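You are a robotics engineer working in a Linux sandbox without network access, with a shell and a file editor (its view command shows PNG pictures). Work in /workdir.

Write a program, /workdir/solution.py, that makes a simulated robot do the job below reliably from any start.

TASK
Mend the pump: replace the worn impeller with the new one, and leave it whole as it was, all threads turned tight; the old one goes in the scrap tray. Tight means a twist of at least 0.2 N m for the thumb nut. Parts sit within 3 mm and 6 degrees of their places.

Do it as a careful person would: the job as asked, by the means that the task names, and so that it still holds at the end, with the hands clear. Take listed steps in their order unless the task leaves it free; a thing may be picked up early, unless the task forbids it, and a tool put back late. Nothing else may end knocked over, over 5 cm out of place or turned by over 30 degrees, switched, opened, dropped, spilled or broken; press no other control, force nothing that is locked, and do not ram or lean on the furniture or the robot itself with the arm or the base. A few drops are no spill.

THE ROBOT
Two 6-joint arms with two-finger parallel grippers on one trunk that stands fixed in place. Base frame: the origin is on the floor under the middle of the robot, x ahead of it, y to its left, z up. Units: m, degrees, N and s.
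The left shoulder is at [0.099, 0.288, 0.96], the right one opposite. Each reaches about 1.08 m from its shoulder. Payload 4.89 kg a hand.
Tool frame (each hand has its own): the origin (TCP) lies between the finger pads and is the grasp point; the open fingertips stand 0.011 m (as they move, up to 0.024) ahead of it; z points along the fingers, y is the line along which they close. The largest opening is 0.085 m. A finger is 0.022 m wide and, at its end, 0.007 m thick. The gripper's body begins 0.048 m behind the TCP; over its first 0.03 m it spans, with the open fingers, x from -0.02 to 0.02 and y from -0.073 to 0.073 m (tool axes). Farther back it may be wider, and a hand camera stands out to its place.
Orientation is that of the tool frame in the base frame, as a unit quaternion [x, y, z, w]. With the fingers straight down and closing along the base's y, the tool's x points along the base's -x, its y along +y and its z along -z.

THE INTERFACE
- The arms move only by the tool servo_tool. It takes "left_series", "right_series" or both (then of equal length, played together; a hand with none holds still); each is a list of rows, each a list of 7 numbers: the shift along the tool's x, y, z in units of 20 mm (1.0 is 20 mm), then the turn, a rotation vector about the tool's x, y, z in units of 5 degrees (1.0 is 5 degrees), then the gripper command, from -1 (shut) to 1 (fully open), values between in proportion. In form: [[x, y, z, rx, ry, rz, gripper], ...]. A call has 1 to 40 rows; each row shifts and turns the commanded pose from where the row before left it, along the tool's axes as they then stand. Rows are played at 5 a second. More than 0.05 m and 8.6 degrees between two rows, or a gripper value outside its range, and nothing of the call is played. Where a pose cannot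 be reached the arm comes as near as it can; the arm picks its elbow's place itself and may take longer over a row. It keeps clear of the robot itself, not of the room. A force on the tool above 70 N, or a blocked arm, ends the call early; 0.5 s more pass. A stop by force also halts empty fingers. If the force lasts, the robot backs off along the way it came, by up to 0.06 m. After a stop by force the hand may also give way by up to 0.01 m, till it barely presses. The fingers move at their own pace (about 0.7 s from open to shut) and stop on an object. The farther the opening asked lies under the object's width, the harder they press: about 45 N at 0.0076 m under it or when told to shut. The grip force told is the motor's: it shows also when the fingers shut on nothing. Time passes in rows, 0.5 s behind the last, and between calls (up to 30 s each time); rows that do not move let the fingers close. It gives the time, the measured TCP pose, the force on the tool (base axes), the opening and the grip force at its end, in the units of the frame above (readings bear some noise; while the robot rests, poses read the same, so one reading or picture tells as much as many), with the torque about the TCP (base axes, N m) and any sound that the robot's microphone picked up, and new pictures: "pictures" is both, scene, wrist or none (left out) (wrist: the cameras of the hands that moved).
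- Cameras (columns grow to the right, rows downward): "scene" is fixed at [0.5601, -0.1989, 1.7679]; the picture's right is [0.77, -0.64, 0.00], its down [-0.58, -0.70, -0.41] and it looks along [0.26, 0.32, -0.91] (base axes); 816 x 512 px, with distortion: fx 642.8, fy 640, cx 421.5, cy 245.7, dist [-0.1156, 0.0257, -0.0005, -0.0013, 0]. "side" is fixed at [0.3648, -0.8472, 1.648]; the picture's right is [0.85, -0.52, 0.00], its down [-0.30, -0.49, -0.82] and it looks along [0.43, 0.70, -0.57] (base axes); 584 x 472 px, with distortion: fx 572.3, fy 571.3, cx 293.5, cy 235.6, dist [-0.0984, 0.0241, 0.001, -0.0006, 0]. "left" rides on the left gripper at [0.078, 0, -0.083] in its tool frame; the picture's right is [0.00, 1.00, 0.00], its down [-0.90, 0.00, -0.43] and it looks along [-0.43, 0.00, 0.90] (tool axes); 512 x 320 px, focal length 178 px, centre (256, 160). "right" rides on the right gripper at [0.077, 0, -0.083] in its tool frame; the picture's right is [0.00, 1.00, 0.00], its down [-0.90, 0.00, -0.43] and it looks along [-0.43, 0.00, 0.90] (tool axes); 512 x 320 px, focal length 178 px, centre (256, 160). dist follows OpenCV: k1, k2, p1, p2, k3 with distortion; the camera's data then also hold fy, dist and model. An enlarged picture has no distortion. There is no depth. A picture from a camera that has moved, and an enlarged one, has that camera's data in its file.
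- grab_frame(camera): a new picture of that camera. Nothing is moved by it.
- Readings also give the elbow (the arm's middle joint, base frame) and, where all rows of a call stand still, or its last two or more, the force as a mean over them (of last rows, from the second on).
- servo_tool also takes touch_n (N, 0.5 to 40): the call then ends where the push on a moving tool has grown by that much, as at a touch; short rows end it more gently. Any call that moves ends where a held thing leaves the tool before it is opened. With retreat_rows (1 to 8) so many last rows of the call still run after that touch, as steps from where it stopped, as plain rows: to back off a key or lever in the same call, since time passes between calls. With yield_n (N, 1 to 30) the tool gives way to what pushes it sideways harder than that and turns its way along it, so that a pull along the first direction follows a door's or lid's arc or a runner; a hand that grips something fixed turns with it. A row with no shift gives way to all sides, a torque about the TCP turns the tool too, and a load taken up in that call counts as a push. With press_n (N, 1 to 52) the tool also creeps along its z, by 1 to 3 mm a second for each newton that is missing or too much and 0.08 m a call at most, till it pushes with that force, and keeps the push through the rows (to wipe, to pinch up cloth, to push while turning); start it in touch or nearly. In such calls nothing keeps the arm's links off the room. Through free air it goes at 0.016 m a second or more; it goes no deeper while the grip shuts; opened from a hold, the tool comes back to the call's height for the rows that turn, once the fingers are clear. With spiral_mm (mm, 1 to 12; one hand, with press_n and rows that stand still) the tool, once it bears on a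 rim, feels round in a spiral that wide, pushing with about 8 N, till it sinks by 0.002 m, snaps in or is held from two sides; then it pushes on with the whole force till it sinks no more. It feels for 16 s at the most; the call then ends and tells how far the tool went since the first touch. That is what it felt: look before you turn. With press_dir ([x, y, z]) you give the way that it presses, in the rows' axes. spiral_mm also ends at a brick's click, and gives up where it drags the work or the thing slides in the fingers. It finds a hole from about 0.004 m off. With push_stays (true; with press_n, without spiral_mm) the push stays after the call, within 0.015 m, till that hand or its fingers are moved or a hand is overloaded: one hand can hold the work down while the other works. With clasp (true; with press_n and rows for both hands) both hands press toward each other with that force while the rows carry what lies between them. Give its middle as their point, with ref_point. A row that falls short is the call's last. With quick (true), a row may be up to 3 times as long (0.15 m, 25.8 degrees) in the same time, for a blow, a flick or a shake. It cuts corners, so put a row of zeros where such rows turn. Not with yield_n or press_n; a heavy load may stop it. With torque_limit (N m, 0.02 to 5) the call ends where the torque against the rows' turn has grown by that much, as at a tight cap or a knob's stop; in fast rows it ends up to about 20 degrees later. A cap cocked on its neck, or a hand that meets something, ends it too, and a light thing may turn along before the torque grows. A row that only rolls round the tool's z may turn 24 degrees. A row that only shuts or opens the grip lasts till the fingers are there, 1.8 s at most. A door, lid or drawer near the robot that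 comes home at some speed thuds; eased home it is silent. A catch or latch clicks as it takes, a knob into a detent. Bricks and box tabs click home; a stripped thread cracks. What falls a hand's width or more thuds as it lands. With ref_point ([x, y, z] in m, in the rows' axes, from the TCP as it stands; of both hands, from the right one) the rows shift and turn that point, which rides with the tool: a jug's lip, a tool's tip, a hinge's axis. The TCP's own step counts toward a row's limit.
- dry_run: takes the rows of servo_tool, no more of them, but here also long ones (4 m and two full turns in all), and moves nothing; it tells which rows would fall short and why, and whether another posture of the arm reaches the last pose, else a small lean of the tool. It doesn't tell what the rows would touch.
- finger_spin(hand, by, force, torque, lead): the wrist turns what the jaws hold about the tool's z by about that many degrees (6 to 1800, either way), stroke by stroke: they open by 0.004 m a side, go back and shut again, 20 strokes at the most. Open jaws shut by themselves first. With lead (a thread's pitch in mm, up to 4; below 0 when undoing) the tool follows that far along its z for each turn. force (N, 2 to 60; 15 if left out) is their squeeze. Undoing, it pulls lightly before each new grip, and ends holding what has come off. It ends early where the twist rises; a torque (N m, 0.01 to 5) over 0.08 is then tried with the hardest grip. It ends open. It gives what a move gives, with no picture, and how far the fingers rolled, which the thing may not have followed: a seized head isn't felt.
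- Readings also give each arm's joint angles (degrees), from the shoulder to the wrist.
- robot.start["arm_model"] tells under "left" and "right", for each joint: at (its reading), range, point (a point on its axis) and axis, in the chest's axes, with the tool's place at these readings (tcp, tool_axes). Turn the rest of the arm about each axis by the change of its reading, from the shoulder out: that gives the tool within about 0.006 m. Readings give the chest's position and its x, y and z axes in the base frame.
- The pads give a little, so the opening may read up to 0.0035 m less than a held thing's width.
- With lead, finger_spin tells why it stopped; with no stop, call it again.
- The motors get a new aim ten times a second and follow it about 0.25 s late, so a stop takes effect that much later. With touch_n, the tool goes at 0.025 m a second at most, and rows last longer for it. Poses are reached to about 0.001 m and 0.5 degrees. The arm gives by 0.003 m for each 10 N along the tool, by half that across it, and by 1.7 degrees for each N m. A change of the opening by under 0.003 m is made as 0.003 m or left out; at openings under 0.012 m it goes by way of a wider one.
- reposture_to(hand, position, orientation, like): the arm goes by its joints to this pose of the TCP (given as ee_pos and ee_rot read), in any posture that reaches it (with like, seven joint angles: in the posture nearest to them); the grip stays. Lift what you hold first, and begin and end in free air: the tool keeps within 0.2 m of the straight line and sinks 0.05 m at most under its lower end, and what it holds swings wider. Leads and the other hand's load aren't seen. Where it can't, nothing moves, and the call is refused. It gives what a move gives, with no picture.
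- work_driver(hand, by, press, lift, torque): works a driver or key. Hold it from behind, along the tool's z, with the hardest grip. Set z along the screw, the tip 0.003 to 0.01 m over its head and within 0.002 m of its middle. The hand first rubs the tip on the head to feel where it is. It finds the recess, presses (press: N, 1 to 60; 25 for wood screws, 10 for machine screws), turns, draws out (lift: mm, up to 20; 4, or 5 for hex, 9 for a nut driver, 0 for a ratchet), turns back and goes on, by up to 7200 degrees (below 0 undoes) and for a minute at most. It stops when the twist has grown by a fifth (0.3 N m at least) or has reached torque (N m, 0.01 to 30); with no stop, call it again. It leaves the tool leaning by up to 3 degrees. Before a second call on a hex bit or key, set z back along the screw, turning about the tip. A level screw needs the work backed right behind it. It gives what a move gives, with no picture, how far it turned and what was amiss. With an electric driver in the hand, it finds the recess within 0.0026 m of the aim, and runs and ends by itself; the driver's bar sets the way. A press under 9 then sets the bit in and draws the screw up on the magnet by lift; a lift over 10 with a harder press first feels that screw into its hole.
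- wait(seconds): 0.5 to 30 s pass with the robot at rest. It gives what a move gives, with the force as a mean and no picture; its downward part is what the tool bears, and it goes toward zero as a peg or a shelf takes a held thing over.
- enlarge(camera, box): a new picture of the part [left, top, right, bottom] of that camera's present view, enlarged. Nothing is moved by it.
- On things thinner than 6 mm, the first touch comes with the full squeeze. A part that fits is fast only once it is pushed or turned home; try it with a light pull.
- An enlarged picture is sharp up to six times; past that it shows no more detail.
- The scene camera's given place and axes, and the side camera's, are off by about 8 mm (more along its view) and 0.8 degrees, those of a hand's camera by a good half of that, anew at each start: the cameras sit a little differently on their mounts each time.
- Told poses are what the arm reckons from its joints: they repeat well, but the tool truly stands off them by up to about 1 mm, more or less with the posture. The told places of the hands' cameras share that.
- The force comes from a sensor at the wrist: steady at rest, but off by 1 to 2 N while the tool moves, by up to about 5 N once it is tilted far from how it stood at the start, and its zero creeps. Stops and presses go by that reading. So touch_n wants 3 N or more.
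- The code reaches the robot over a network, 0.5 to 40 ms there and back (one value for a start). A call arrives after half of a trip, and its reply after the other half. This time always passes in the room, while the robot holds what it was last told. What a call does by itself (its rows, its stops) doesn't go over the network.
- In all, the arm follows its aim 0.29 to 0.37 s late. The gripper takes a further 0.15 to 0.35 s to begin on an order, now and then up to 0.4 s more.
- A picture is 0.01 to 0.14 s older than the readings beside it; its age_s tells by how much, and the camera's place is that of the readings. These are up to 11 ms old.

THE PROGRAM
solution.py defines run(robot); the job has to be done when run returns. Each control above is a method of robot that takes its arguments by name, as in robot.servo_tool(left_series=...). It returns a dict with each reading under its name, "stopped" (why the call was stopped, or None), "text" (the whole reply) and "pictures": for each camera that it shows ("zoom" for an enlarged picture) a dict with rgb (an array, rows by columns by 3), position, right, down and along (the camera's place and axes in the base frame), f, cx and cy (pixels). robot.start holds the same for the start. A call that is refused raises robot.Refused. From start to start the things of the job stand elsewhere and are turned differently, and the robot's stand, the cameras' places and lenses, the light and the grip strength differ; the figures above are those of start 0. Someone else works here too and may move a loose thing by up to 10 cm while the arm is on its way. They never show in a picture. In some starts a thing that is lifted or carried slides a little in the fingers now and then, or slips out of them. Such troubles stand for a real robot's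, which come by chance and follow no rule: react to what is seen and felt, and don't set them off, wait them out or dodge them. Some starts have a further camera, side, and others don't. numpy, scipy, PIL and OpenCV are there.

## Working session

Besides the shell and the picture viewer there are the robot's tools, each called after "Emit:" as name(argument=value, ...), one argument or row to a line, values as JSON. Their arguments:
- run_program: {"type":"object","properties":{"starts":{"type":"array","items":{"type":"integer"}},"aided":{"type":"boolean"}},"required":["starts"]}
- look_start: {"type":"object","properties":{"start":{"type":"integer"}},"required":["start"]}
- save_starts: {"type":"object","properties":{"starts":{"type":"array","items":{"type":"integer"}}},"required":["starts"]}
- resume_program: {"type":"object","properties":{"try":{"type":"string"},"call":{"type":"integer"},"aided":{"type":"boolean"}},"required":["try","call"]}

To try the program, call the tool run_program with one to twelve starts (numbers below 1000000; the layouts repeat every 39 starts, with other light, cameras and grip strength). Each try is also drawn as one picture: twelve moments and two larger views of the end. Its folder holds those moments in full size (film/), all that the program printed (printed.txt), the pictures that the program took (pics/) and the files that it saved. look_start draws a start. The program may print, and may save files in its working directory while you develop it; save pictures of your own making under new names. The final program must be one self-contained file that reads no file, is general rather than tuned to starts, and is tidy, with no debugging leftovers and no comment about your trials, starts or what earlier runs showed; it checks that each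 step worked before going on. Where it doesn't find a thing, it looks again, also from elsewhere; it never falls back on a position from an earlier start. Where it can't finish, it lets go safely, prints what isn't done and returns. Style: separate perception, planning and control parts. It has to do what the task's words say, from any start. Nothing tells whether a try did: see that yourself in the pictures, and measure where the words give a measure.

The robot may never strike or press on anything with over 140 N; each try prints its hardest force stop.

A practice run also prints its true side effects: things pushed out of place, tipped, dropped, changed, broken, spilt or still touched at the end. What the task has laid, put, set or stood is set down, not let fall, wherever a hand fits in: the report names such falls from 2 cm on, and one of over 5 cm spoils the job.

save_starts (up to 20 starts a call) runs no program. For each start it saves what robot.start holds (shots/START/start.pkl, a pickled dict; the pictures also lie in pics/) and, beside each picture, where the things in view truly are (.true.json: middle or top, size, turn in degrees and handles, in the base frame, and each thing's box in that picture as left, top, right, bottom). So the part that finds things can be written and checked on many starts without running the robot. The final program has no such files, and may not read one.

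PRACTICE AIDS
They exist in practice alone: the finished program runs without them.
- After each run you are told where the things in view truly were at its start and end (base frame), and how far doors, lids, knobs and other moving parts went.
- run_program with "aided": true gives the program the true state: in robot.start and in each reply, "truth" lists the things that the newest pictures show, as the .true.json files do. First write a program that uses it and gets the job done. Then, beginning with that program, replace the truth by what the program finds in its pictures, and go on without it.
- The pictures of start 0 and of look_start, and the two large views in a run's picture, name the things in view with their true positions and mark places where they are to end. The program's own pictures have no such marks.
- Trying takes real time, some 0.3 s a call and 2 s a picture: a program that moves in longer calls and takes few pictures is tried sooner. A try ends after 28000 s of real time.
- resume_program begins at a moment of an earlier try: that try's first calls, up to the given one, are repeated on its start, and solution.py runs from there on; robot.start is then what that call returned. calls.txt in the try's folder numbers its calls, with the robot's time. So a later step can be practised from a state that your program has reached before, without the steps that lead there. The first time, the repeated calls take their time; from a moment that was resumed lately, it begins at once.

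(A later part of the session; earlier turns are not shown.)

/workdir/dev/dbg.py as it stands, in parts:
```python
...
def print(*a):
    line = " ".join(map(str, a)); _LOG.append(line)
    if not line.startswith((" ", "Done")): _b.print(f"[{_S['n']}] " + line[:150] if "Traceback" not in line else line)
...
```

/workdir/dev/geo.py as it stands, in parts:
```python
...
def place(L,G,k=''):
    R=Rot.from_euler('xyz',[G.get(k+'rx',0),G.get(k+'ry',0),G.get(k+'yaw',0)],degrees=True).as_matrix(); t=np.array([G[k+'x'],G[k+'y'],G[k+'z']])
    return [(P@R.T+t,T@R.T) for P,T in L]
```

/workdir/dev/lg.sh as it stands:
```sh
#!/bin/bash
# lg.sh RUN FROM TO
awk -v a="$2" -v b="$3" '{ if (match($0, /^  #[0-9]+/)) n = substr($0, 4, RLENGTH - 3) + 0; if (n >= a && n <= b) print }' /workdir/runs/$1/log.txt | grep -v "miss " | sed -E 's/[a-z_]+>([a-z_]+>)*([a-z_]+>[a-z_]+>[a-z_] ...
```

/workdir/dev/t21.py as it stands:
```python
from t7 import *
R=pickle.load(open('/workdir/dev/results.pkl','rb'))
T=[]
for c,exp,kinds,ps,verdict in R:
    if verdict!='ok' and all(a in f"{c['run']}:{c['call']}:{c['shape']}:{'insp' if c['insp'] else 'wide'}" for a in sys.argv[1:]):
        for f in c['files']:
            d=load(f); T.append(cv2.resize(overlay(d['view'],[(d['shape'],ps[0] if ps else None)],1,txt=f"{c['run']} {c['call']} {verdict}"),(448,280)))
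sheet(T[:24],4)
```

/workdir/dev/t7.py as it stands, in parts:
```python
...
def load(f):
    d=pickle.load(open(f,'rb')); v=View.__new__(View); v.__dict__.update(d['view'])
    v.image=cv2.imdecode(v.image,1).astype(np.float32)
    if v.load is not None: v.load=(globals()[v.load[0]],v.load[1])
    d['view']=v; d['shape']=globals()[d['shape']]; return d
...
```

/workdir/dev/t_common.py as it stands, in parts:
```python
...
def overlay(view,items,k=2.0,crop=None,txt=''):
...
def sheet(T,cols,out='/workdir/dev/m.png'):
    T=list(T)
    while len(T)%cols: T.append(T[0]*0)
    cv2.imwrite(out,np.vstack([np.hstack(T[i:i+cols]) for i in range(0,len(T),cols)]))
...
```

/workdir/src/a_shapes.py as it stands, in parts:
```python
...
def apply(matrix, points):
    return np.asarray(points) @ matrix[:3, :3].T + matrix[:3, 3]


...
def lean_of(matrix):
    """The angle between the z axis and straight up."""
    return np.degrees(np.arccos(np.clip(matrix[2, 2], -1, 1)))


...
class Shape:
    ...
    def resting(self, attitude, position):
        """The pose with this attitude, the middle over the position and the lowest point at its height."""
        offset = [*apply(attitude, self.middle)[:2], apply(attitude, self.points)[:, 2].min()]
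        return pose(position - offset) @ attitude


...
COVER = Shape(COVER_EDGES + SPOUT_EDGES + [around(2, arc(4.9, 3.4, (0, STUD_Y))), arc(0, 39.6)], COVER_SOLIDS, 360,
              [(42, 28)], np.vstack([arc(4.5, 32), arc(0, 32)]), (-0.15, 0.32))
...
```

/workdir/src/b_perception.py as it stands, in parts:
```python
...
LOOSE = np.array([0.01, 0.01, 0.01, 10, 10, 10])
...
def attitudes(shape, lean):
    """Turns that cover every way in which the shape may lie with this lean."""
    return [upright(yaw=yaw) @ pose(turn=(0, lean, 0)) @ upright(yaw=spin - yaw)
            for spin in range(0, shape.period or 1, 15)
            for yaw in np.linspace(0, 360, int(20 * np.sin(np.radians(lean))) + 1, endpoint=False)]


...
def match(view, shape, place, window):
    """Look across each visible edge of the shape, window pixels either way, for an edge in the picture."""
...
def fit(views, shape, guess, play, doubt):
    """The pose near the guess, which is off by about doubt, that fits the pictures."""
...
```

View /workdir/dev/m1.png

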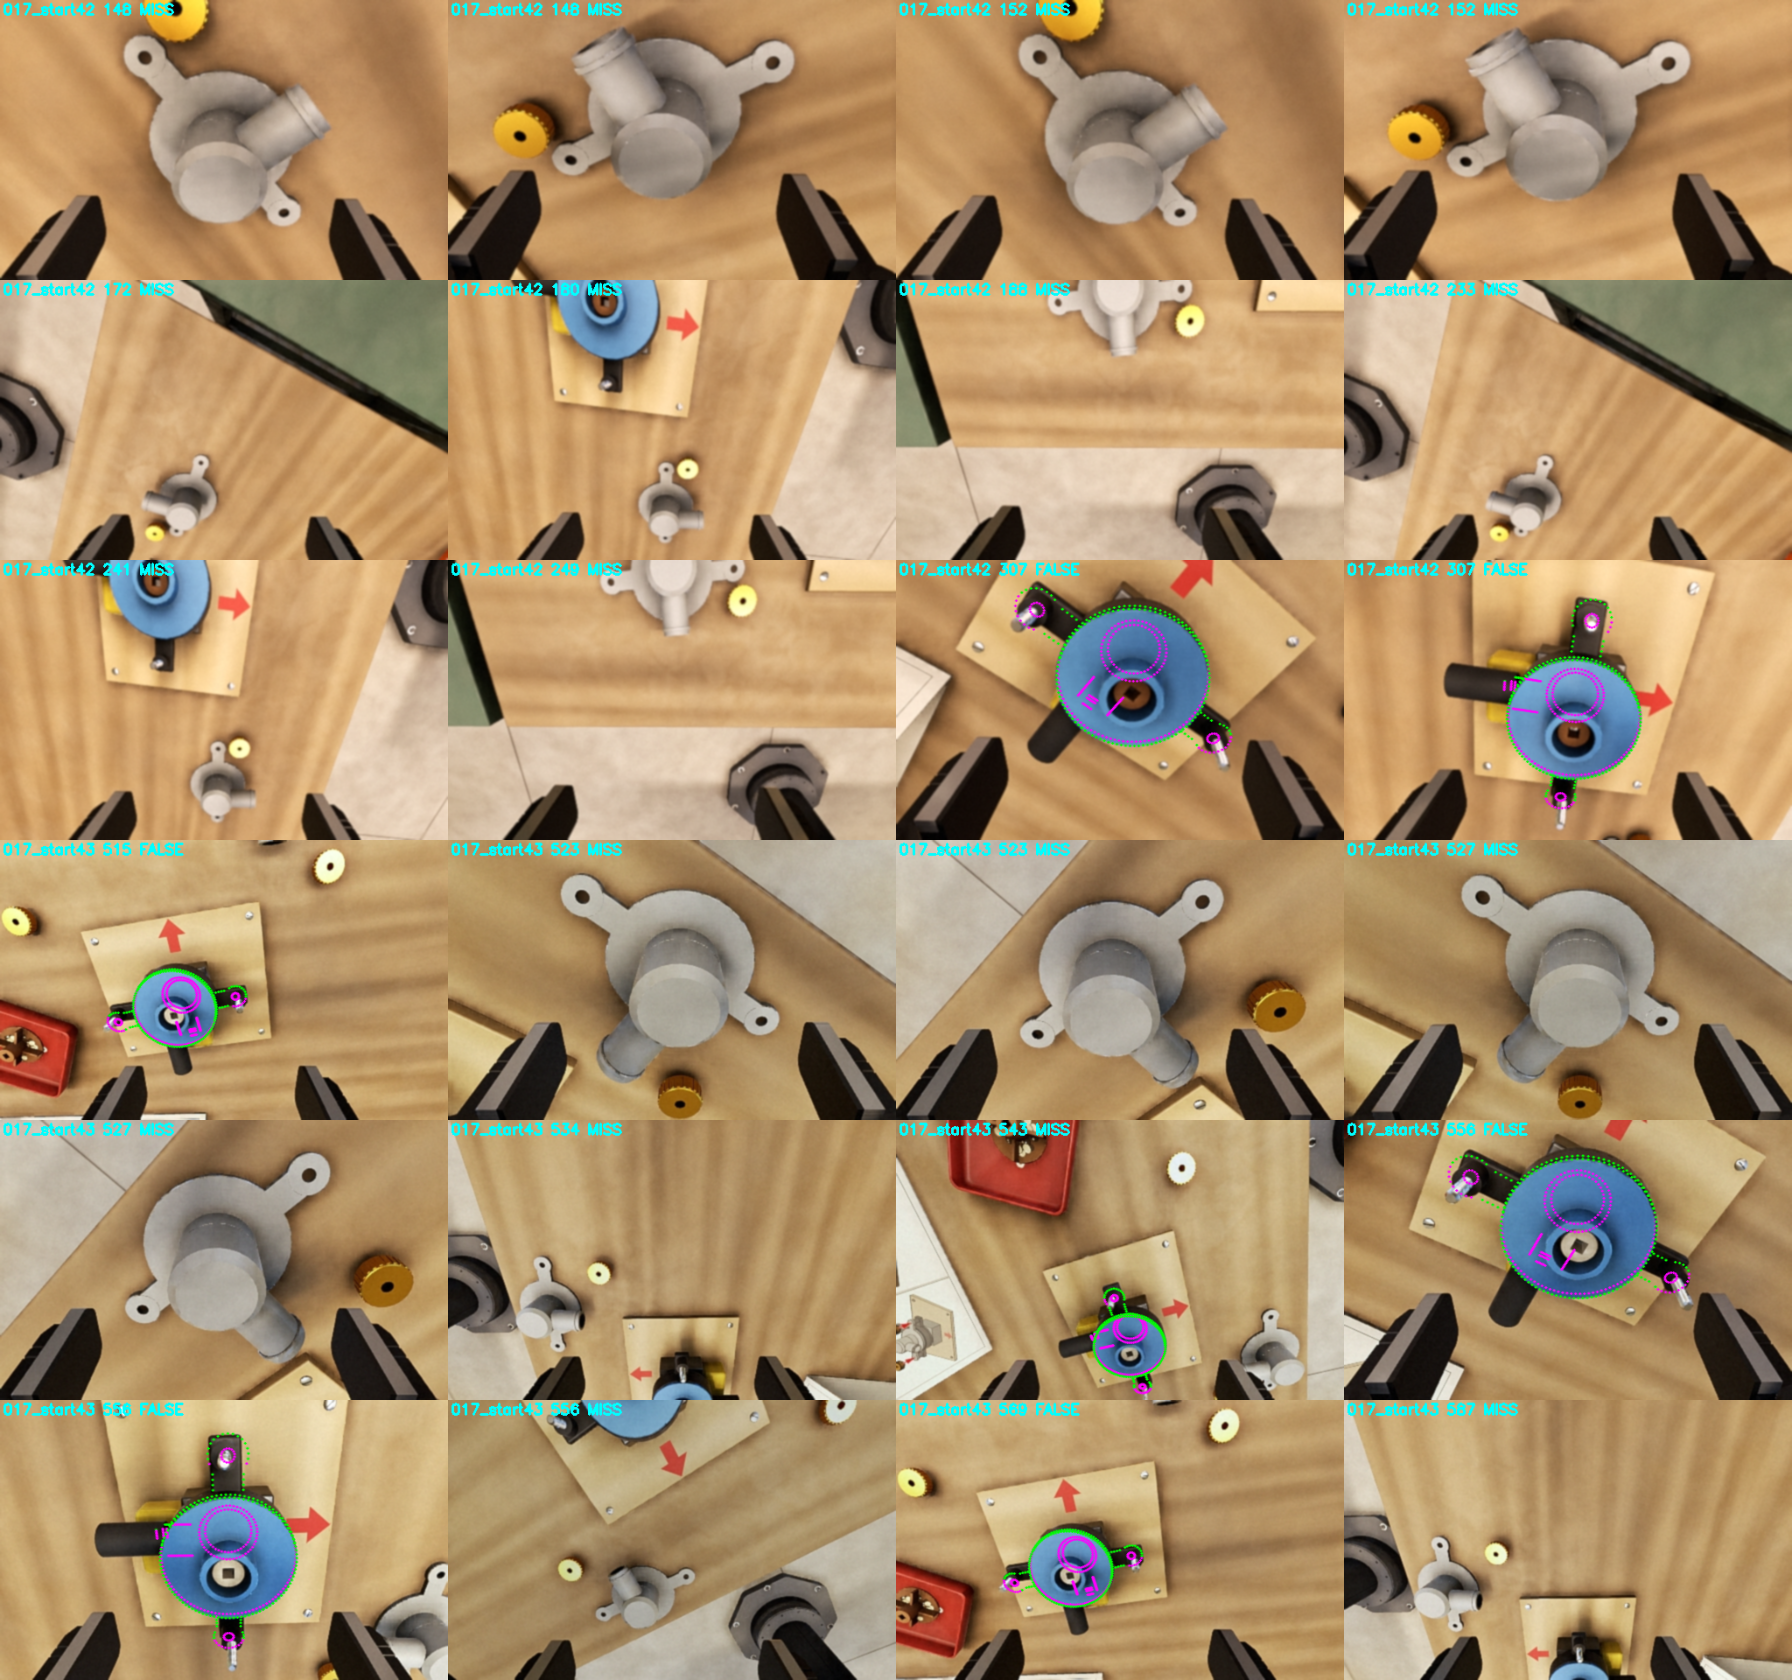

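View /workdir/dev/m.png

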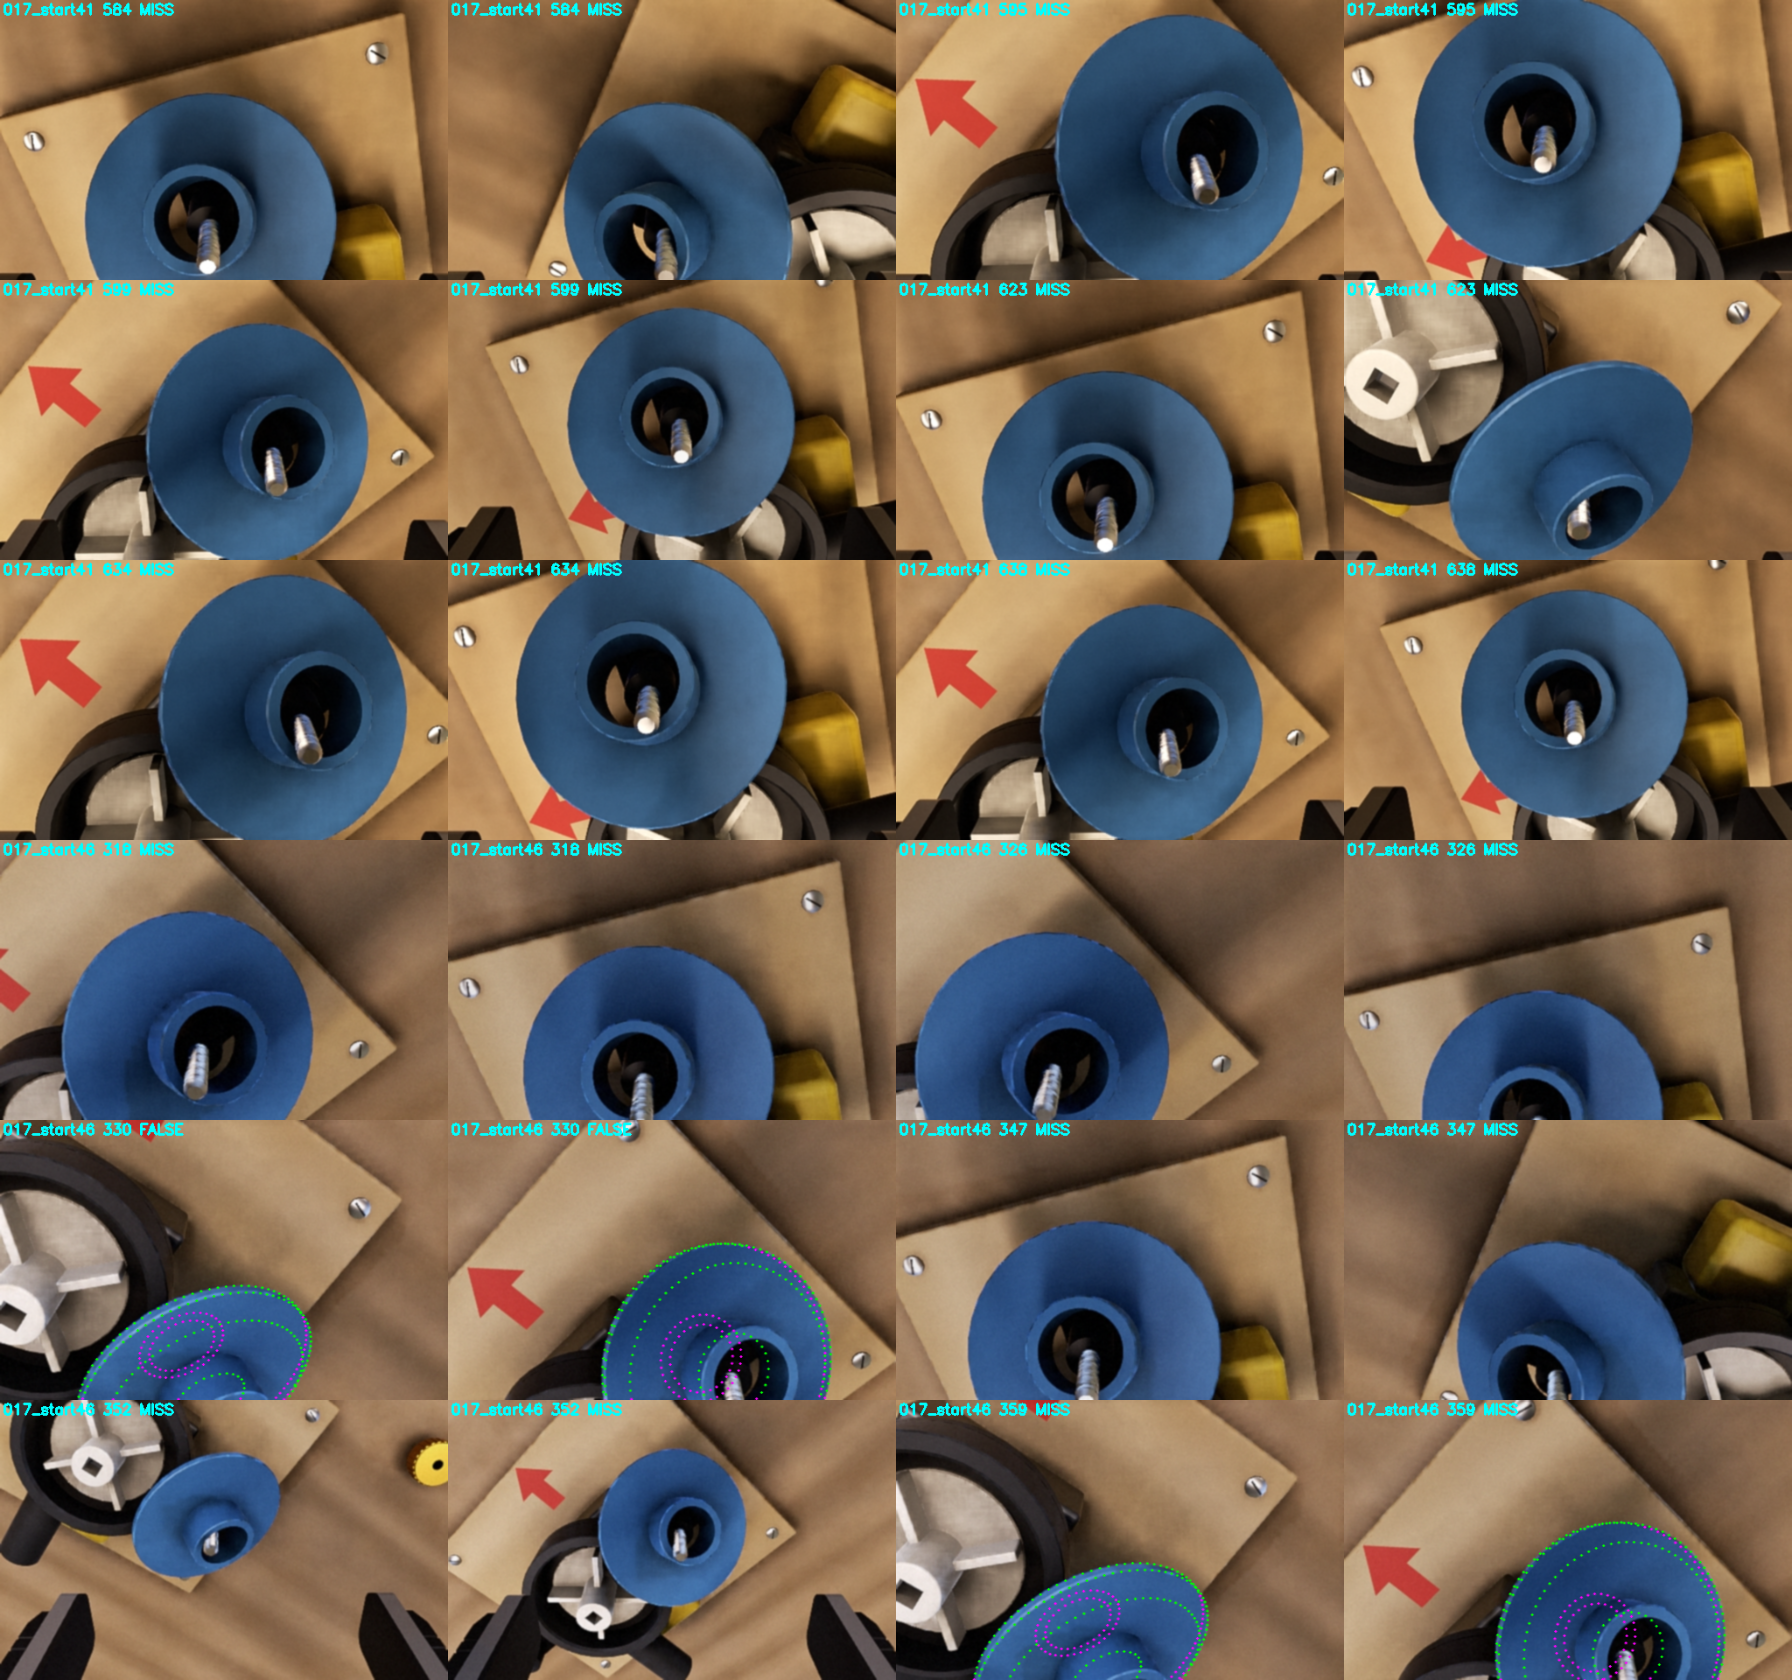

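```bash
sleep 20; tail -28 /tmp/bash_jobs.1000/72c8bc745752/stdout | cut -c1-120; cd /workdir/dev; sed -i 's/sheet(T\[:24\],4)/sheet(T[:12],4)/; s/(448,280)/(384,240)/' t21.py; python3 t21.py COVER
```

```text
017_start45 393 COVER wide MISS [] [] (array([1.01, 0.18, 0.75]), 138.0) 8.3
017_start46 318 PLATE insp MISS [] [] (array([0.83, 0.22, 0.79]), 29.0) 6.4
017_start46 326 PLATE insp MISS [] [] (array([0.83, 0.22, 0.79]), 29.0) 5.9
017_start46 347 PLATE insp MISS [] [] (array([0.83, 0.22, 0.79]), 29.0) 6.1
017_start46 359 PLATE insp MISS [] [] (array([0.83, 0.22, 0.79]), 29.0) 6.1
017_start46 376 PLATE insp MISS [] [] (array([0.83, 0.22, 0.79]), 29.0) 5.8
017_start46 383 PLATE insp MISS [] [] (array([0.83, 0.22, 0.79]), 29.0) 6.3
('COVER', False, False, 'ok') 17
('COVER', False, True, 'MISS') 8
('COVER', False, True, 'ok') 12
('COVER', True, np.False_, 'ok') 8
('COVER', True, True, 'ok') 4
('NEW_IMPELLER', False, np.False_, 'FALSE') 2
('NEW_IMPELLER', False, True, 'ok') 4
('NEW_IMPELLER', True, np.False_, 'ok') 3
('NEW_IMPELLER', True, True, 'ok') 12
('NUT', False, True, 'MISS') 1
('NUT', True, True, 'MISS') 1
('NUT', True, True, 'ok') 9
('PLATE', False, False, 'ok') 4
('PLATE', False, True, 'MISS') 6
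('PLATE', False, True, 'ok') 5
('PLATE', True, False, 'ok') 3
('PLATE', True, True, 'MISS') 8
('PLATE', True, True, 'ok') 16
('WORN_IMPELLER', False, np.False_, 'ok') 8
('WORN_IMPELLER', False, True, 'ok') 16
('WORN_IMPELLER', True, True, 'ok') 14
```

View /workdir/dev/m.png

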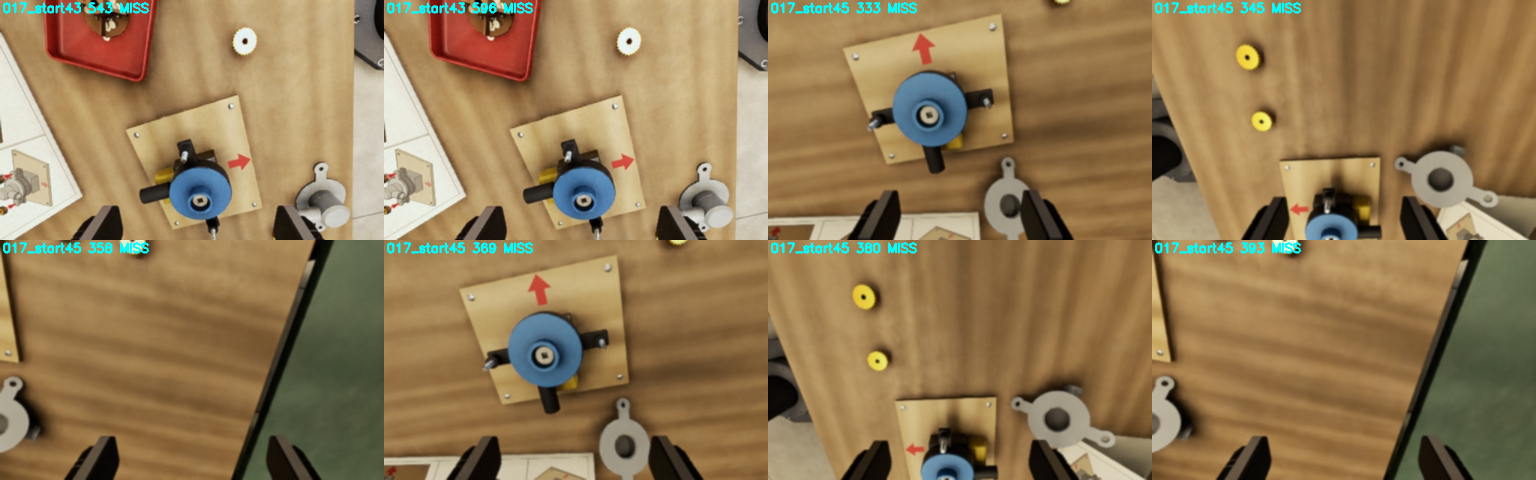

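```bash
cd /workdir && dev/lg.sh 017_start43 82 113 250 | grep -v truth | cut -c1-330; dev/lg.sh 017_start47 566 576 330 | grep -v truth
```

```text
  #82 enlarge {'camera': 'left', 'box': [193, 137, 315, 213]} seek>inspect>view
    tumbled NUT 1 places -> (([788.4, 249.4, 733.6]), 'lean', 179, [0.0, 0.01, -1.0]) share [0.83, 0.9] (3.5s)
The first nut lies tilted by 179 degrees.
  #83 t178 l 1r  p[788.5 249.5 788.3] yaw-43.1 lean179.7 j7 -40 gap43.3 F[ 0.  -0.4 -0.6] Tz0.000 retrieve>hover>set_fingers
  #84 t179 l 2r  p[788.7 249.6 803.4] yaw-43.1 lean179.7 j7 -40 gap43.3 F[ 0.  -0.9 -0.4] Tz-0.020 hover>travel>move
  #85 t182 l 10r  p[778.2 248.9 812.5] yaw-5.1 lean147.6 j7 -2 gap43.3 F[-1.6  1.2 -0.2] Tz-0.080 hover>travel>move
  #86 enlarge {'camera': 'left', 'box': [202, 95, 307, 160]} take_off>retrieve>view
    retrieve NUT [-1.4  0.4 -0.2 -0.4 -0.4 -0. ] share 0.88
  #87 t183 l 4r  p[777.2 251.  775.6] yaw-5.1 lean147.6 j7 -2 gap43.3 F[-2.1  0.8  0.4] Tz-0.030 reach_down>settle>move
  #88 t185 l 6r {'touch_n': 5.0} p[777.4 250.8 752.6] yaw-5.1 lean147.3 j7 -2 gap43.3 F[-2.3  0.5 -0.1] Tz0.000 grasp>reach_down>feel
  #89 enlarge {'camera': 'left', 'box': [207, 164, 299, 221]} retrieve>grasp>view
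    grasp NUT [ 0.5 -0.7 -0.2  0.1 -0.3  0. ] share 0.78
  #90 t186 l 1r  p[777.3 250.8 752.8] yaw-5.1 lean147.3 j7 -2 gap26.0 F[-2.4  0.7  0.3] Tz0.000 grasp>shut_on>set_fingers
  #91 t188 l 5r {'touch_n': 15} p[777.2 250.7 776.7] yaw-5.1 lean147.3 j7 -2 gap26.0 F[-1.9  0.6 -0.9] Tz-0.030 grasp>lift>feel
  #92 t190 l 3r  p[776.8 251.7 819.3] yaw-5.1 lean147.3 j7 -2 gap26.0 F[-1.6  0.5 -0.7] Tz-0.030 bring_over>travel>move
  #93 t196 l 31r  p[769.  -49.7 819.9] yaw-149.9 lean121.9 j7 -128 gap26.0 F[-0.9 -0.1 -0.2] Tz-0.020 bring_over>travel>move
  #94 t198 l 2r  p[768.6 -49.3 802.5] yaw-149.9 lean121.9 j7 -128 gap26.0 F[-1.5 -0.3  0. ] Tz-0.020 bring_over>travel>move
  #95 enlarge {'camera': 'left', 'box': [203, 161, 304, 224]} check_hold>view_of_load>view
    held NUT at [-2.5  0.  14.2] change [-2.1 -0.   1.5 -0.  -0.5  0. ] share 0.86 (2.6s)
  #96 t201 l 2r  p[768.  -49.8 804.9] yaw-149.9 lean121.9 j7 -128 gap26.0 F[-0.7 -0.2 -0.3] Tz0.020 put_aside>set_down>move
  #97 t205 l 18r {'touch_n': 5.0} p[768.9 -50.  749.6] yaw-149.9 lean121.9 j7 -128 gap26.0 F[-1.1 -0.6  1.6] Tz0.010 put_aside>set_down>feel STOP row 17 (left hand): touch; the commanded pose now lies on the row's line, as far along as the tool got
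  #98 t207 l 1r  p[768.9 -50.  749.6] yaw-149.9 lean121.9 j7 -128 gap42.8 F[-1.4 -0.3  0.6] Tz-0.020 set_down>release>set_fingers
  #99 t208 l 5r  p[768.7 -49.7 808.8] yaw-149.9 lean121.9 j7 -128 gap42.8 F[-1.4 -0.3  0.5] Tz-0.050 set_down>back_off>move
Looking for the first nut.
  #100 t211 l 1r  p[768.7 -49.6 809.2] yaw-150.0 lean122.2 j7 -128 gap85.3 F[-1.3 -0.3  0.4] Tz-0.030 seek>inspect>set_fingers
  #101 t213 l 30r  p[772.9 -45.6 804.5] yaw-102.3 lean138.9 j7 -62 gap85.3 F[ 0.9 -2.1  0.1] Tz0.130 inspect>travel>move ** left hand out of reach, approached as far as the arm can: row 9 (row 9: joint 3 at its end (1 is at the shoulder); short by 0.
  #102 t214 l 21r  p[771.4 -45.1 804.6] yaw-101.3 lean139.2 j7 -61 gap85.3 F[ 1.6 -2.4  0.7] Tz0.220 inspect>travel>move ** left hand out of reach, approached as far as the arm can: row 1 (row 1: joint 3 at its end (1 is at the shoulder); short by 0.
Setback: the left hand did not get where it should.
  #103 t216 l 4r  p[763.4 -39.4 834.5] yaw-101.3 lean139.2 j7 -61 gap85.3 F[ 1.3 -2.   0.4] Tz0.170 recover>back_off>move
Looking for the first nut.
  #104 t217 l 21r  p[763.  -38.  832.3] yaw-96.4 lean141.0 j7 -57 gap85.3 F[ 1.7 -2.1  1. ] Tz0.190 inspect>travel>move ** left hand out of reach, approached as far as the arm can: row 2 (row 2: joint 3 at its end (1 is at the shoulder); short by 0.0
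  #105 t218 l 20r  p[762.9 -37.1 831.8] yaw-95.5 lean141.8 j7 -56 gap85.3 F[ 1.6 -2.4  0.7] Tz0.180 inspect>travel>move ** left hand out of reach, approached as far as the arm can: row 1 (row 1: joint 3 at its end (1 is at the shoulder); short by 0.0
Setback: the left hand did not get where it should.
  #106 t219 l 4r  p[753.  -32.  861.6] yaw-95.5 lean141.8 j7 -56 gap85.3 F[ 0.9 -1.5  0.2] Tz0.110 recover>back_off>move
Looking for the first nut.
  #107 t220 l 20r  p[752.9 -30.6 858. ] yaw-89.7 lean144.0 j7 -52 gap85.3 F[ 2.  -2.9  0.6] Tz0.190 inspect>travel>move ** left hand out of reach, approached as far as the arm can: row 2 (row 2: joint 3 at its end (1 is at the shoulder); short by 0.0
  #108 t221 l 19r  p[752.6 -29.4 856.7] yaw-88.2 lean144.5 j7 -50 gap85.3 F[ 1.6 -2.6  0.4] Tz0.160 inspect>travel>move ** left hand out of reach, approached as far as the arm can: row 1 (row 1: joint 3 at its end (1 is at the shoulder); short by 0.0
Setback: the left hand did not get where it should.
  #109 t223 l 4r  p[742.7 -24.2 886.5] yaw-88.2 lean144.3 j7 -50 gap85.3 F[ 1.7 -2.5  0.2] Tz0.140 recover>back_off>move
Looking for the first nut.
  #110 t224 l 19r  p[744.2 -24.3 881.1] yaw-82.5 lean146.8 j7 -46 gap85.3 F[ 1.6 -2.   0.5] Tz0.140 inspect>travel>move ** left hand out of reach, approached as far as the arm can: row 2 (row 2: joint 3 at its end (1 is at the shoulder); short by 0.0
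  #111 t225 l 18r  p[743.7 -22.5 877.6] yaw-79.5 lean147.9 j7 -44 gap85.3 F[ 1.8 -2.5  0.5] Tz0.140 inspect>travel>move ** left hand out of reach, approached as far as the arm can: row 1 (row 1: joint 3 at its end (1 is at the shoulder); short by 0.0
Setback: the left hand did not get where it should.
  #112 t226 l 4r  p[733.2 -16.1 907.8] yaw-79.7 lean147.9 j7 -44 gap85.3 F[ 1.7 -2.3  0.6] Tz0.110 recover>back_off>move
Looking for the first nut.
  #113 t228 l 18r  p[737.6 -18.2 894.4] yaw-68.8 lean151.8 j7 -36 gap85.3 F[ 1.9 -2.5  0.4] Tz0.100 inspect>travel>move ** left hand out of reach, approached as far as the arm can: row 3 (row 3: joint 3 at its end (1 is at the shoulder); short by 0.0
  #566 t1247 l 10r {'touch_n': 5.0} p[750.1 -69.4 760.9] yaw-110.8 lean149.9 j7 -94 gap70.0 F[0.  0.3 2. ] Tz0.040 grasp>reach_down>feel
  #567 enlarge {'camera': 'left', 'box': [187, 147, 332, 238]} retrieve>grasp>view
    grasp NEW_IMPELLER [-0.3 -0.6 -0.1  0.   0.9 -0.8] share 0.80
  #568 t1249 l 1r  p[750.4 -69.3 760.8] yaw-110.9 lean150.0 j7 -94 gap52.4 F[ 0.7 -0.2  1.5] Tz-0.030 grasp>shut_on>set_fingers
  #569 t1251 l 5r {'touch_n': 15} p[750.3 -69.1 784.3] yaw-110.9 lean150.0 j7 -94 gap52.4 F[0.1 0.1 1.4] Tz0.020 grasp>lift>feel
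  #570 t1252 l 3r  p[750.  -68.9 818.1] yaw-110.9 lean150.0 j7 -94 gap52.4 F[-0.5  0.   0.9] Tz0.050 bring_over>travel>move
  #571 t1257 l 34r  p[772.5 -37.5 818. ] yaw-20.4 lean163.8 j7 3 gap52.4 F[ 0.9 -0.8 -0.1] Tz-0.010 bring_over>travel>move ** left hand out of reach, approached as far as the arm can: row 18 (row 18: joint 3 at its end (1 is at the shoulder); short by 0.003 m and 3.0 degrees)
  #572 t1258 l 17r  p[771.3 -36.3 817.6] yaw-19.4 lean163.2 j7 4 gap52.4 F[ 0.6 -0.9 -1.5] Tz-0.030 bring_over>travel>move ** left hand out of reach, approached as far as the arm can: row 1 (row 1: joint 3 at its end (1 is at the shoulder); short by 0.002 m and 5.0 degrees)
Setback: the left hand did not get where it should.
  #573 t1259 l 4r  p[762.3 -31.1 848.3] yaw-19.4 lean163.2 j7 4 gap52.4 F[ 0.7 -0.2 -0.5] Tz0.000 recover>back_off>move
  #574 t1260 l 17r  p[762.2 -29.1 845.8] yaw-14.5 lean161.2 j7 8 gap52.4 F[ 0.1 -0.6 -0.2] Tz-0.030 bring_over>travel>move ** left hand out of reach, approached as far as the arm can: row 2 (row 2: joint 3 at its end (1 is at the shoulder); short by 0.003 m and 4.0 degrees)
  #575 t1261 l 16r  p[761.9 -27.5 844.5] yaw-13.4 lean160.8 j7 8 gap52.4 F[ 0.3 -0.7 -0.5] Tz-0.020 bring_over>travel>move ** left hand out of reach, approached as far as the arm can: row 1 (row 1: joint 3 at its end (1 is at the shoulder); short by 0.003 m and 4.0 degrees)
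Setback: the left hand did not get where it should.
  #576 t1263 l 4r  p[751.5 -21.1 874.4] yaw-13.4 lean160.6 j7 8 gap52.4 F[-0.1 -1.1 -0.7] Tz-0.060 recover>back_off>move
```

```bash
cd /workdir/dev && cat > t22.py <<'E'
from t7 import *
d=load(sorted(glob.glob('/workdir/runs/017_start45/v345*tumbled*.pkl'))[-1]); v=d['view']
best=[]
for att in attitudes(COVER,135):
    g=COVER.resting(att,np.array([1.005,0.178,0.725]))
    m=match(v,COVER,g,4); best.append((len(m.points),g))
best.sort(key=lambda x:-x[0])
fs=sorted([fit([v],COVER,g,LOOSE,0.012) for _,g in best[:120]],key=lambda f:-f.evidence)
for f in fs[:6]: print(round(f.share,2),f.evidence,lean_of(f.place),apply(f.place,COVER.middle),f.place[2,:3])
sheet([overlay(v,[(COVER,f.place)],5,crop=(apply(f.place,COVER.middle),380)) for f in fs[:1]]+[overlay(v,[],5,crop=(apply(fs[0].place,COVER.middle),380))],2)
pickle.dump(fs[0].place,open('G5.pkl','wb'))
E
python3 t22.py
```

```text
0.83 124.5 136.98071766403663 [1.01 0.18 0.76] [ 0.22 -0.65 -0.73]
0.83 124.0 136.78967863166147 [1.01 0.18 0.76] [ 0.22 -0.65 -0.73]
0.85 121.5 135.85454481924515 [1.01 0.18 0.76] [-0.23  0.66 -0.72]
0.85 120.5 136.64890280624542 [1.01 0.18 0.76] [-0.22  0.65 -0.73]
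0.83 112.0 134.53722948374164 [1.   0.17 0.76] [-0.32  0.64 -0.7 ]
0.81 112.0 140.01563043524723 [1.01 0.18 0.76] [-0.14  0.63 -0.77]
```

View /workdir/dev/m.png

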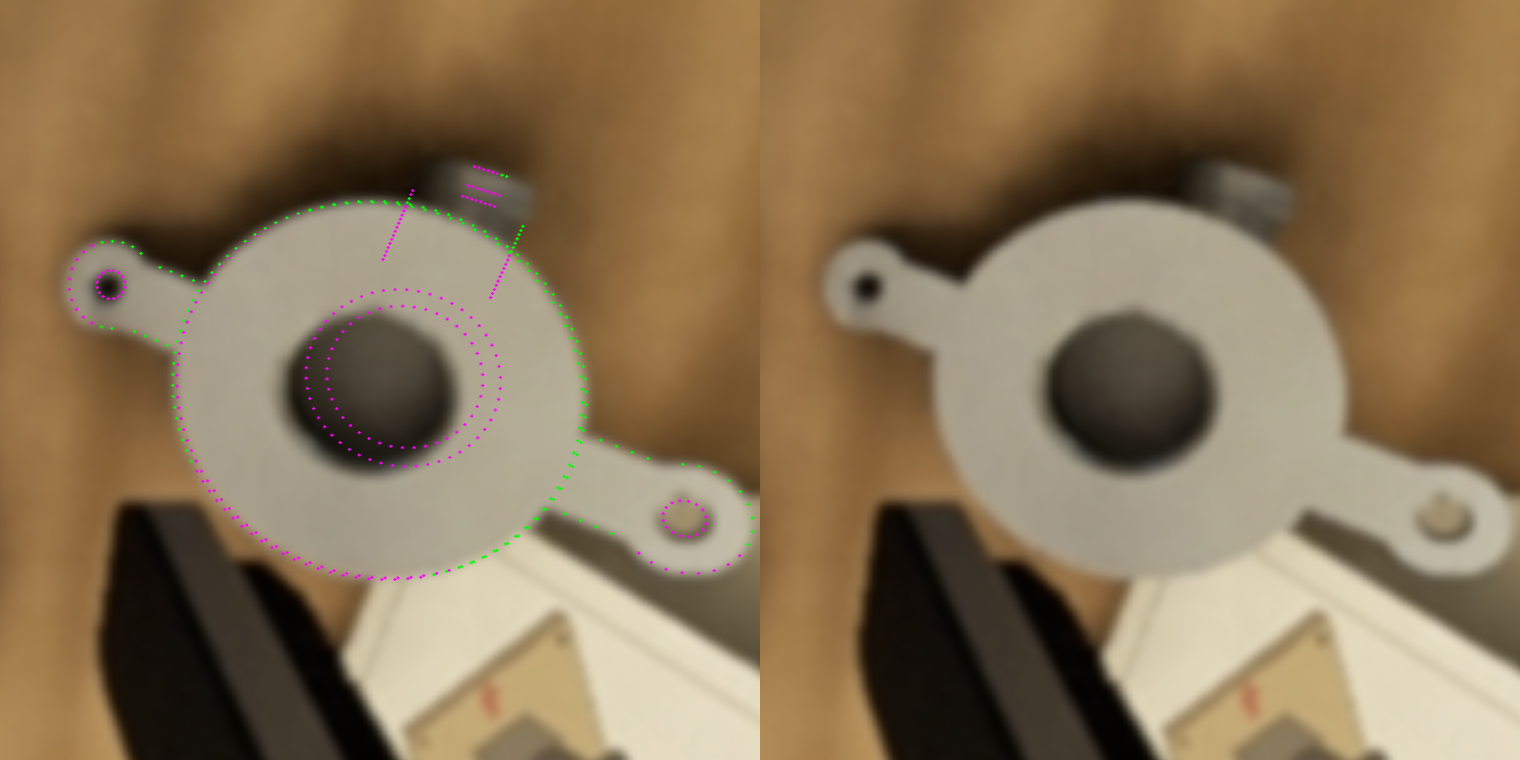

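```bash
cd /workdir && grep -n -E "truth thumb|^Setback|^Done|^  #7[4-6][0-9] t.*STOP" runs/017_start41/log.txt | cut -c1-130 | tail -32; dev/lg.sh 017_start41 744 765 220 | cut -c1-220
```

```text
68:Done: find the pump, the new impeller and the tray.
128:Setback: the first nut was let go for the test.
139:      truth thumb nut [0.765, 0.29, 0.733] yaw 110.0 tilt 0 foot [0.725, 0.742]
170:      truth thumb nut [0.735, 0.31, 0.789] yaw -175.0 tilt 0 foot [0.78, 0.797]
179:      truth thumb nut [0.736, 0.31, 0.733] yaw -176.0 tilt 0 foot [0.725, 0.742]
181:Done: take off the first nut.
240:Setback: the second nut was let go for the test.
249:      truth thumb nut [0.735, 0.31, 0.733] yaw -175.0 tilt 0 foot [0.725, 0.742]
250:      truth thumb nut [0.753, 0.327, 0.736] yaw 94.0 tilt 42 foot [0.717, 0.755]
279:Setback: the second nut slipped out of the fingers.
287:      truth thumb nut [0.495, 0.12, 0.008] yaw -110.0 tilt 180 foot [0.0, 0.017]
319:Setback: the second nut slipped out of the fingers.
327:      truth thumb nut [0.748, -0.002, 0.733] yaw 167.0 tilt 0 foot [0.725, 0.742]
338:Done: take off the second nut.
374:Done: take off the cover.
409:Done: take off the inlet plate.
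473:Setback: the worn impeller was let go for the test.
603:Setback: the worn impeller is not to be found.
729:Setback: the worn impeller is not to be found.
855:Setback: the worn impeller is not to be found.
966:Done: put the worn impeller in the scrap tray.
983:Setback: the new impeller was let go for the test.
1048:Done: fit the new impeller.
1068:Setback: the inlet plate was let go for the test.
1150:Setback: the inlet plate is not to be found.
1232:Setback: the inlet plate is not to be found.
1428:  #756 t1590 l 18r {'touch_n': 5.0} p[751.4 -90.4 801.8] yaw60.0 lean121.9 j7 61 gap38.0 F[ 0.8  2.5 -0.3] Tz0.010 fit_part>i
1429:Setback: the inlet plate slipped out of the fingers.
1440:Setback: the left hand did not get where it should.
1449:Setback: the left hand did not get where it should.
1458:Setback: the left hand did not get where it should.
1467:Setback: the left hand did not get where it should.
  #744 enlarge {'camera': 'left', 'box': [168, 102, 350, 216]} seek>inspect>view
    tumbled PLATE 1 places -> (([ 718.2, -140.7,  737. ]), 'lean', 179, [0.0, 0.01, -1.0]) share [0.79, 0.63] (5.1s)
The inlet plate lies tilted by 179 degrees.
  #745 t1570 l 10r  p[ 714.4 -138.9  808.8] yaw-30.0 lean148.0 j7 1 gap85.2 F[0.3 3.6 1. ] Tz-0.280 hover>travel>move
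  #746 enlarge {'camera': 'left', 'box': [171, 72, 340, 178]} approach>retrieve>view
    retrieve PLATE [-0.5  0.4  0.6 -1.1 -0.7 -0. ] share 0.63
  #747 t1571 l 4r  p[ 714.3 -138.6  773.3] yaw-29.9 lean147.0 j7 1 gap85.2 F[-0.1  3.4  0.6] Tz-0.260 reach_down>settle>move
  #748 t1573 l 7r {'touch_n': 5.0} p[ 714.5 -138.5  748.8] yaw-29.9 lean147.0 j7 1 gap85.2 F[-0.1  3.6  1.1] Tz-0.260 grasp>reach_down>feel
  #749 enlarge {'camera': 'left', 'box': [181, 148, 331, 242]} retrieve>grasp>view
    grasp PLATE [-0.5  0.6  0.5 -0.   0.2 -0. ] share 0.74
  #750 t1576 l 1r  p[ 714.4 -138.5  748.9] yaw-29.9 lean147.0 j7 1 gap76.4 F[0.2 3.8 0.9] Tz-0.290 grasp>shut_on>set_fingers
  #751 t1577 l 5r {'touch_n': 15} p[ 714.5 -138.6  772.3] yaw-29.9 lean147.0 j7 1 gap76.4 F[-0.1  3.2  0.3] Tz-0.260 grasp>lift>feel
  #752 t1578 l 3r  p[ 714.3 -138.5  821.2] yaw-29.9 lean147.0 j7 1 gap76.4 F[ 0.3  3.1 -0.4] Tz-0.260 bring_over>travel>move
  #753 t1584 l 24r  p[750.8 -89.3 822.2] yaw60.0 lean122.0 j7 61 gap76.4 F[ 1.1  2.1 -0.8] Tz-0.060 bring_over>travel>move
  #754 enlarge {'camera': 'left', 'box': [178, 146, 334, 244]} check_hold>view_of_load>view
      truth inlet plate [0.745, -0.099, 0.818] yaw -32.0 tilt 89 foot [0.768, 0.868]
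    held PLATE at [-3.6  0.   1.5] change [-0.3  0.2 -0.7  0.   0.4 -0.9] share 0.80 (3.5s)
  #755 t1588 l 2r  p[750.3 -90.5 822.2] yaw60.1 lean122.2 j7 61 gap76.4 F[ 0.8  2.3 -0.8] Tz-0.020 put_aside>set_down>move
  #756 t1590 l 18r {'touch_n': 5.0} p[751.4 -90.4 801.8] yaw60.0 lean121.9 j7 61 gap38.0 F[ 0.8  2.5 -0.3] Tz0.010 put_aside>set_down>feel STOP row 6 (left hand): the held thing left the tool
Setback: the inlet plate slipped out of the fingers.
  #757 t1592 l 1r  p[751.4 -90.6 802. ] yaw60.0 lean122.0 j7 61 gap47.6 F[ 0.9  2.4 -0.5] Tz0.000 recover>set_fingers
  #758 t1593 l 4r  p[750.4 -90.4 832. ] yaw60.0 lean122.0 j7 61 gap47.6 F[ 0.3  2.7 -1. ] Tz0.050 recover>back_off>move
Looking for the inlet plate.
  #759 t1594 l 3r  p[750.6 -90.4 879.6] yaw60.0 lean122.0 j7 61 gap47.6 F[ 0.4  2.2 -1. ] Tz-0.010 sightings>travel>move
  #760 t1596 l 20r  p[748.2 -88.8 891. ] yaw42.5 lean134.2 j7 50 gap47.6 F[ 0.   0.9 -1. ] Tz0.010 sightings>travel>move ** left hand out of reach, approached as far as the arm can: row 5 (row 5: joint 3 at its end (1 is
  #761 t1597 l 16r  p[747.3 -88.2 890.4] yaw41.9 lean134.5 j7 49 gap47.6 F[-0.2  1.8 -0.2] Tz0.090 sightings>travel>move ** left hand out of reach, approached as far as the arm can: row 1 (row 1: joint 3 at its end (1 is
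Setback: the left hand did not get where it should.
  #762 t1598 l 1r  p[747.4 -88.3 890.9] yaw41.9 lean134.9 j7 49 gap56.4 F[-0.1  1.8 -0.7] Tz0.070 recover>set_fingers
  #763 t1600 l 4r  p[738.4 -81.6 921.4] yaw41.9 lean134.9 j7 49 gap56.4 F[ 0.2  1.6 -1.2] Tz0.040 recover>back_off>move
Looking for the inlet plate.
  #764 t1601 l 16r  p[737.2 -81.5 922.1] yaw38.5 lean137.6 j7 47 gap56.4 F[ 0.8  1.5 -1.4] Tz0.000 sightings>travel>move ** left hand out of reach, approached as far as the arm can: row 2 (row 2: joint 3 at its end (1 is
  #765 t1602 l 15r  p[735.9 -81.  921.4] yaw37.1 lean138.6 j7 47 gap56.4 F[ 0.3  1.1 -0.4] Tz0.000 sightings>travel>move ** left hand out of reach, approached as far as the arm can: row 1 (row 1: joint 3 at its end (1 is
Setback: the left hand did not get where it should.
```

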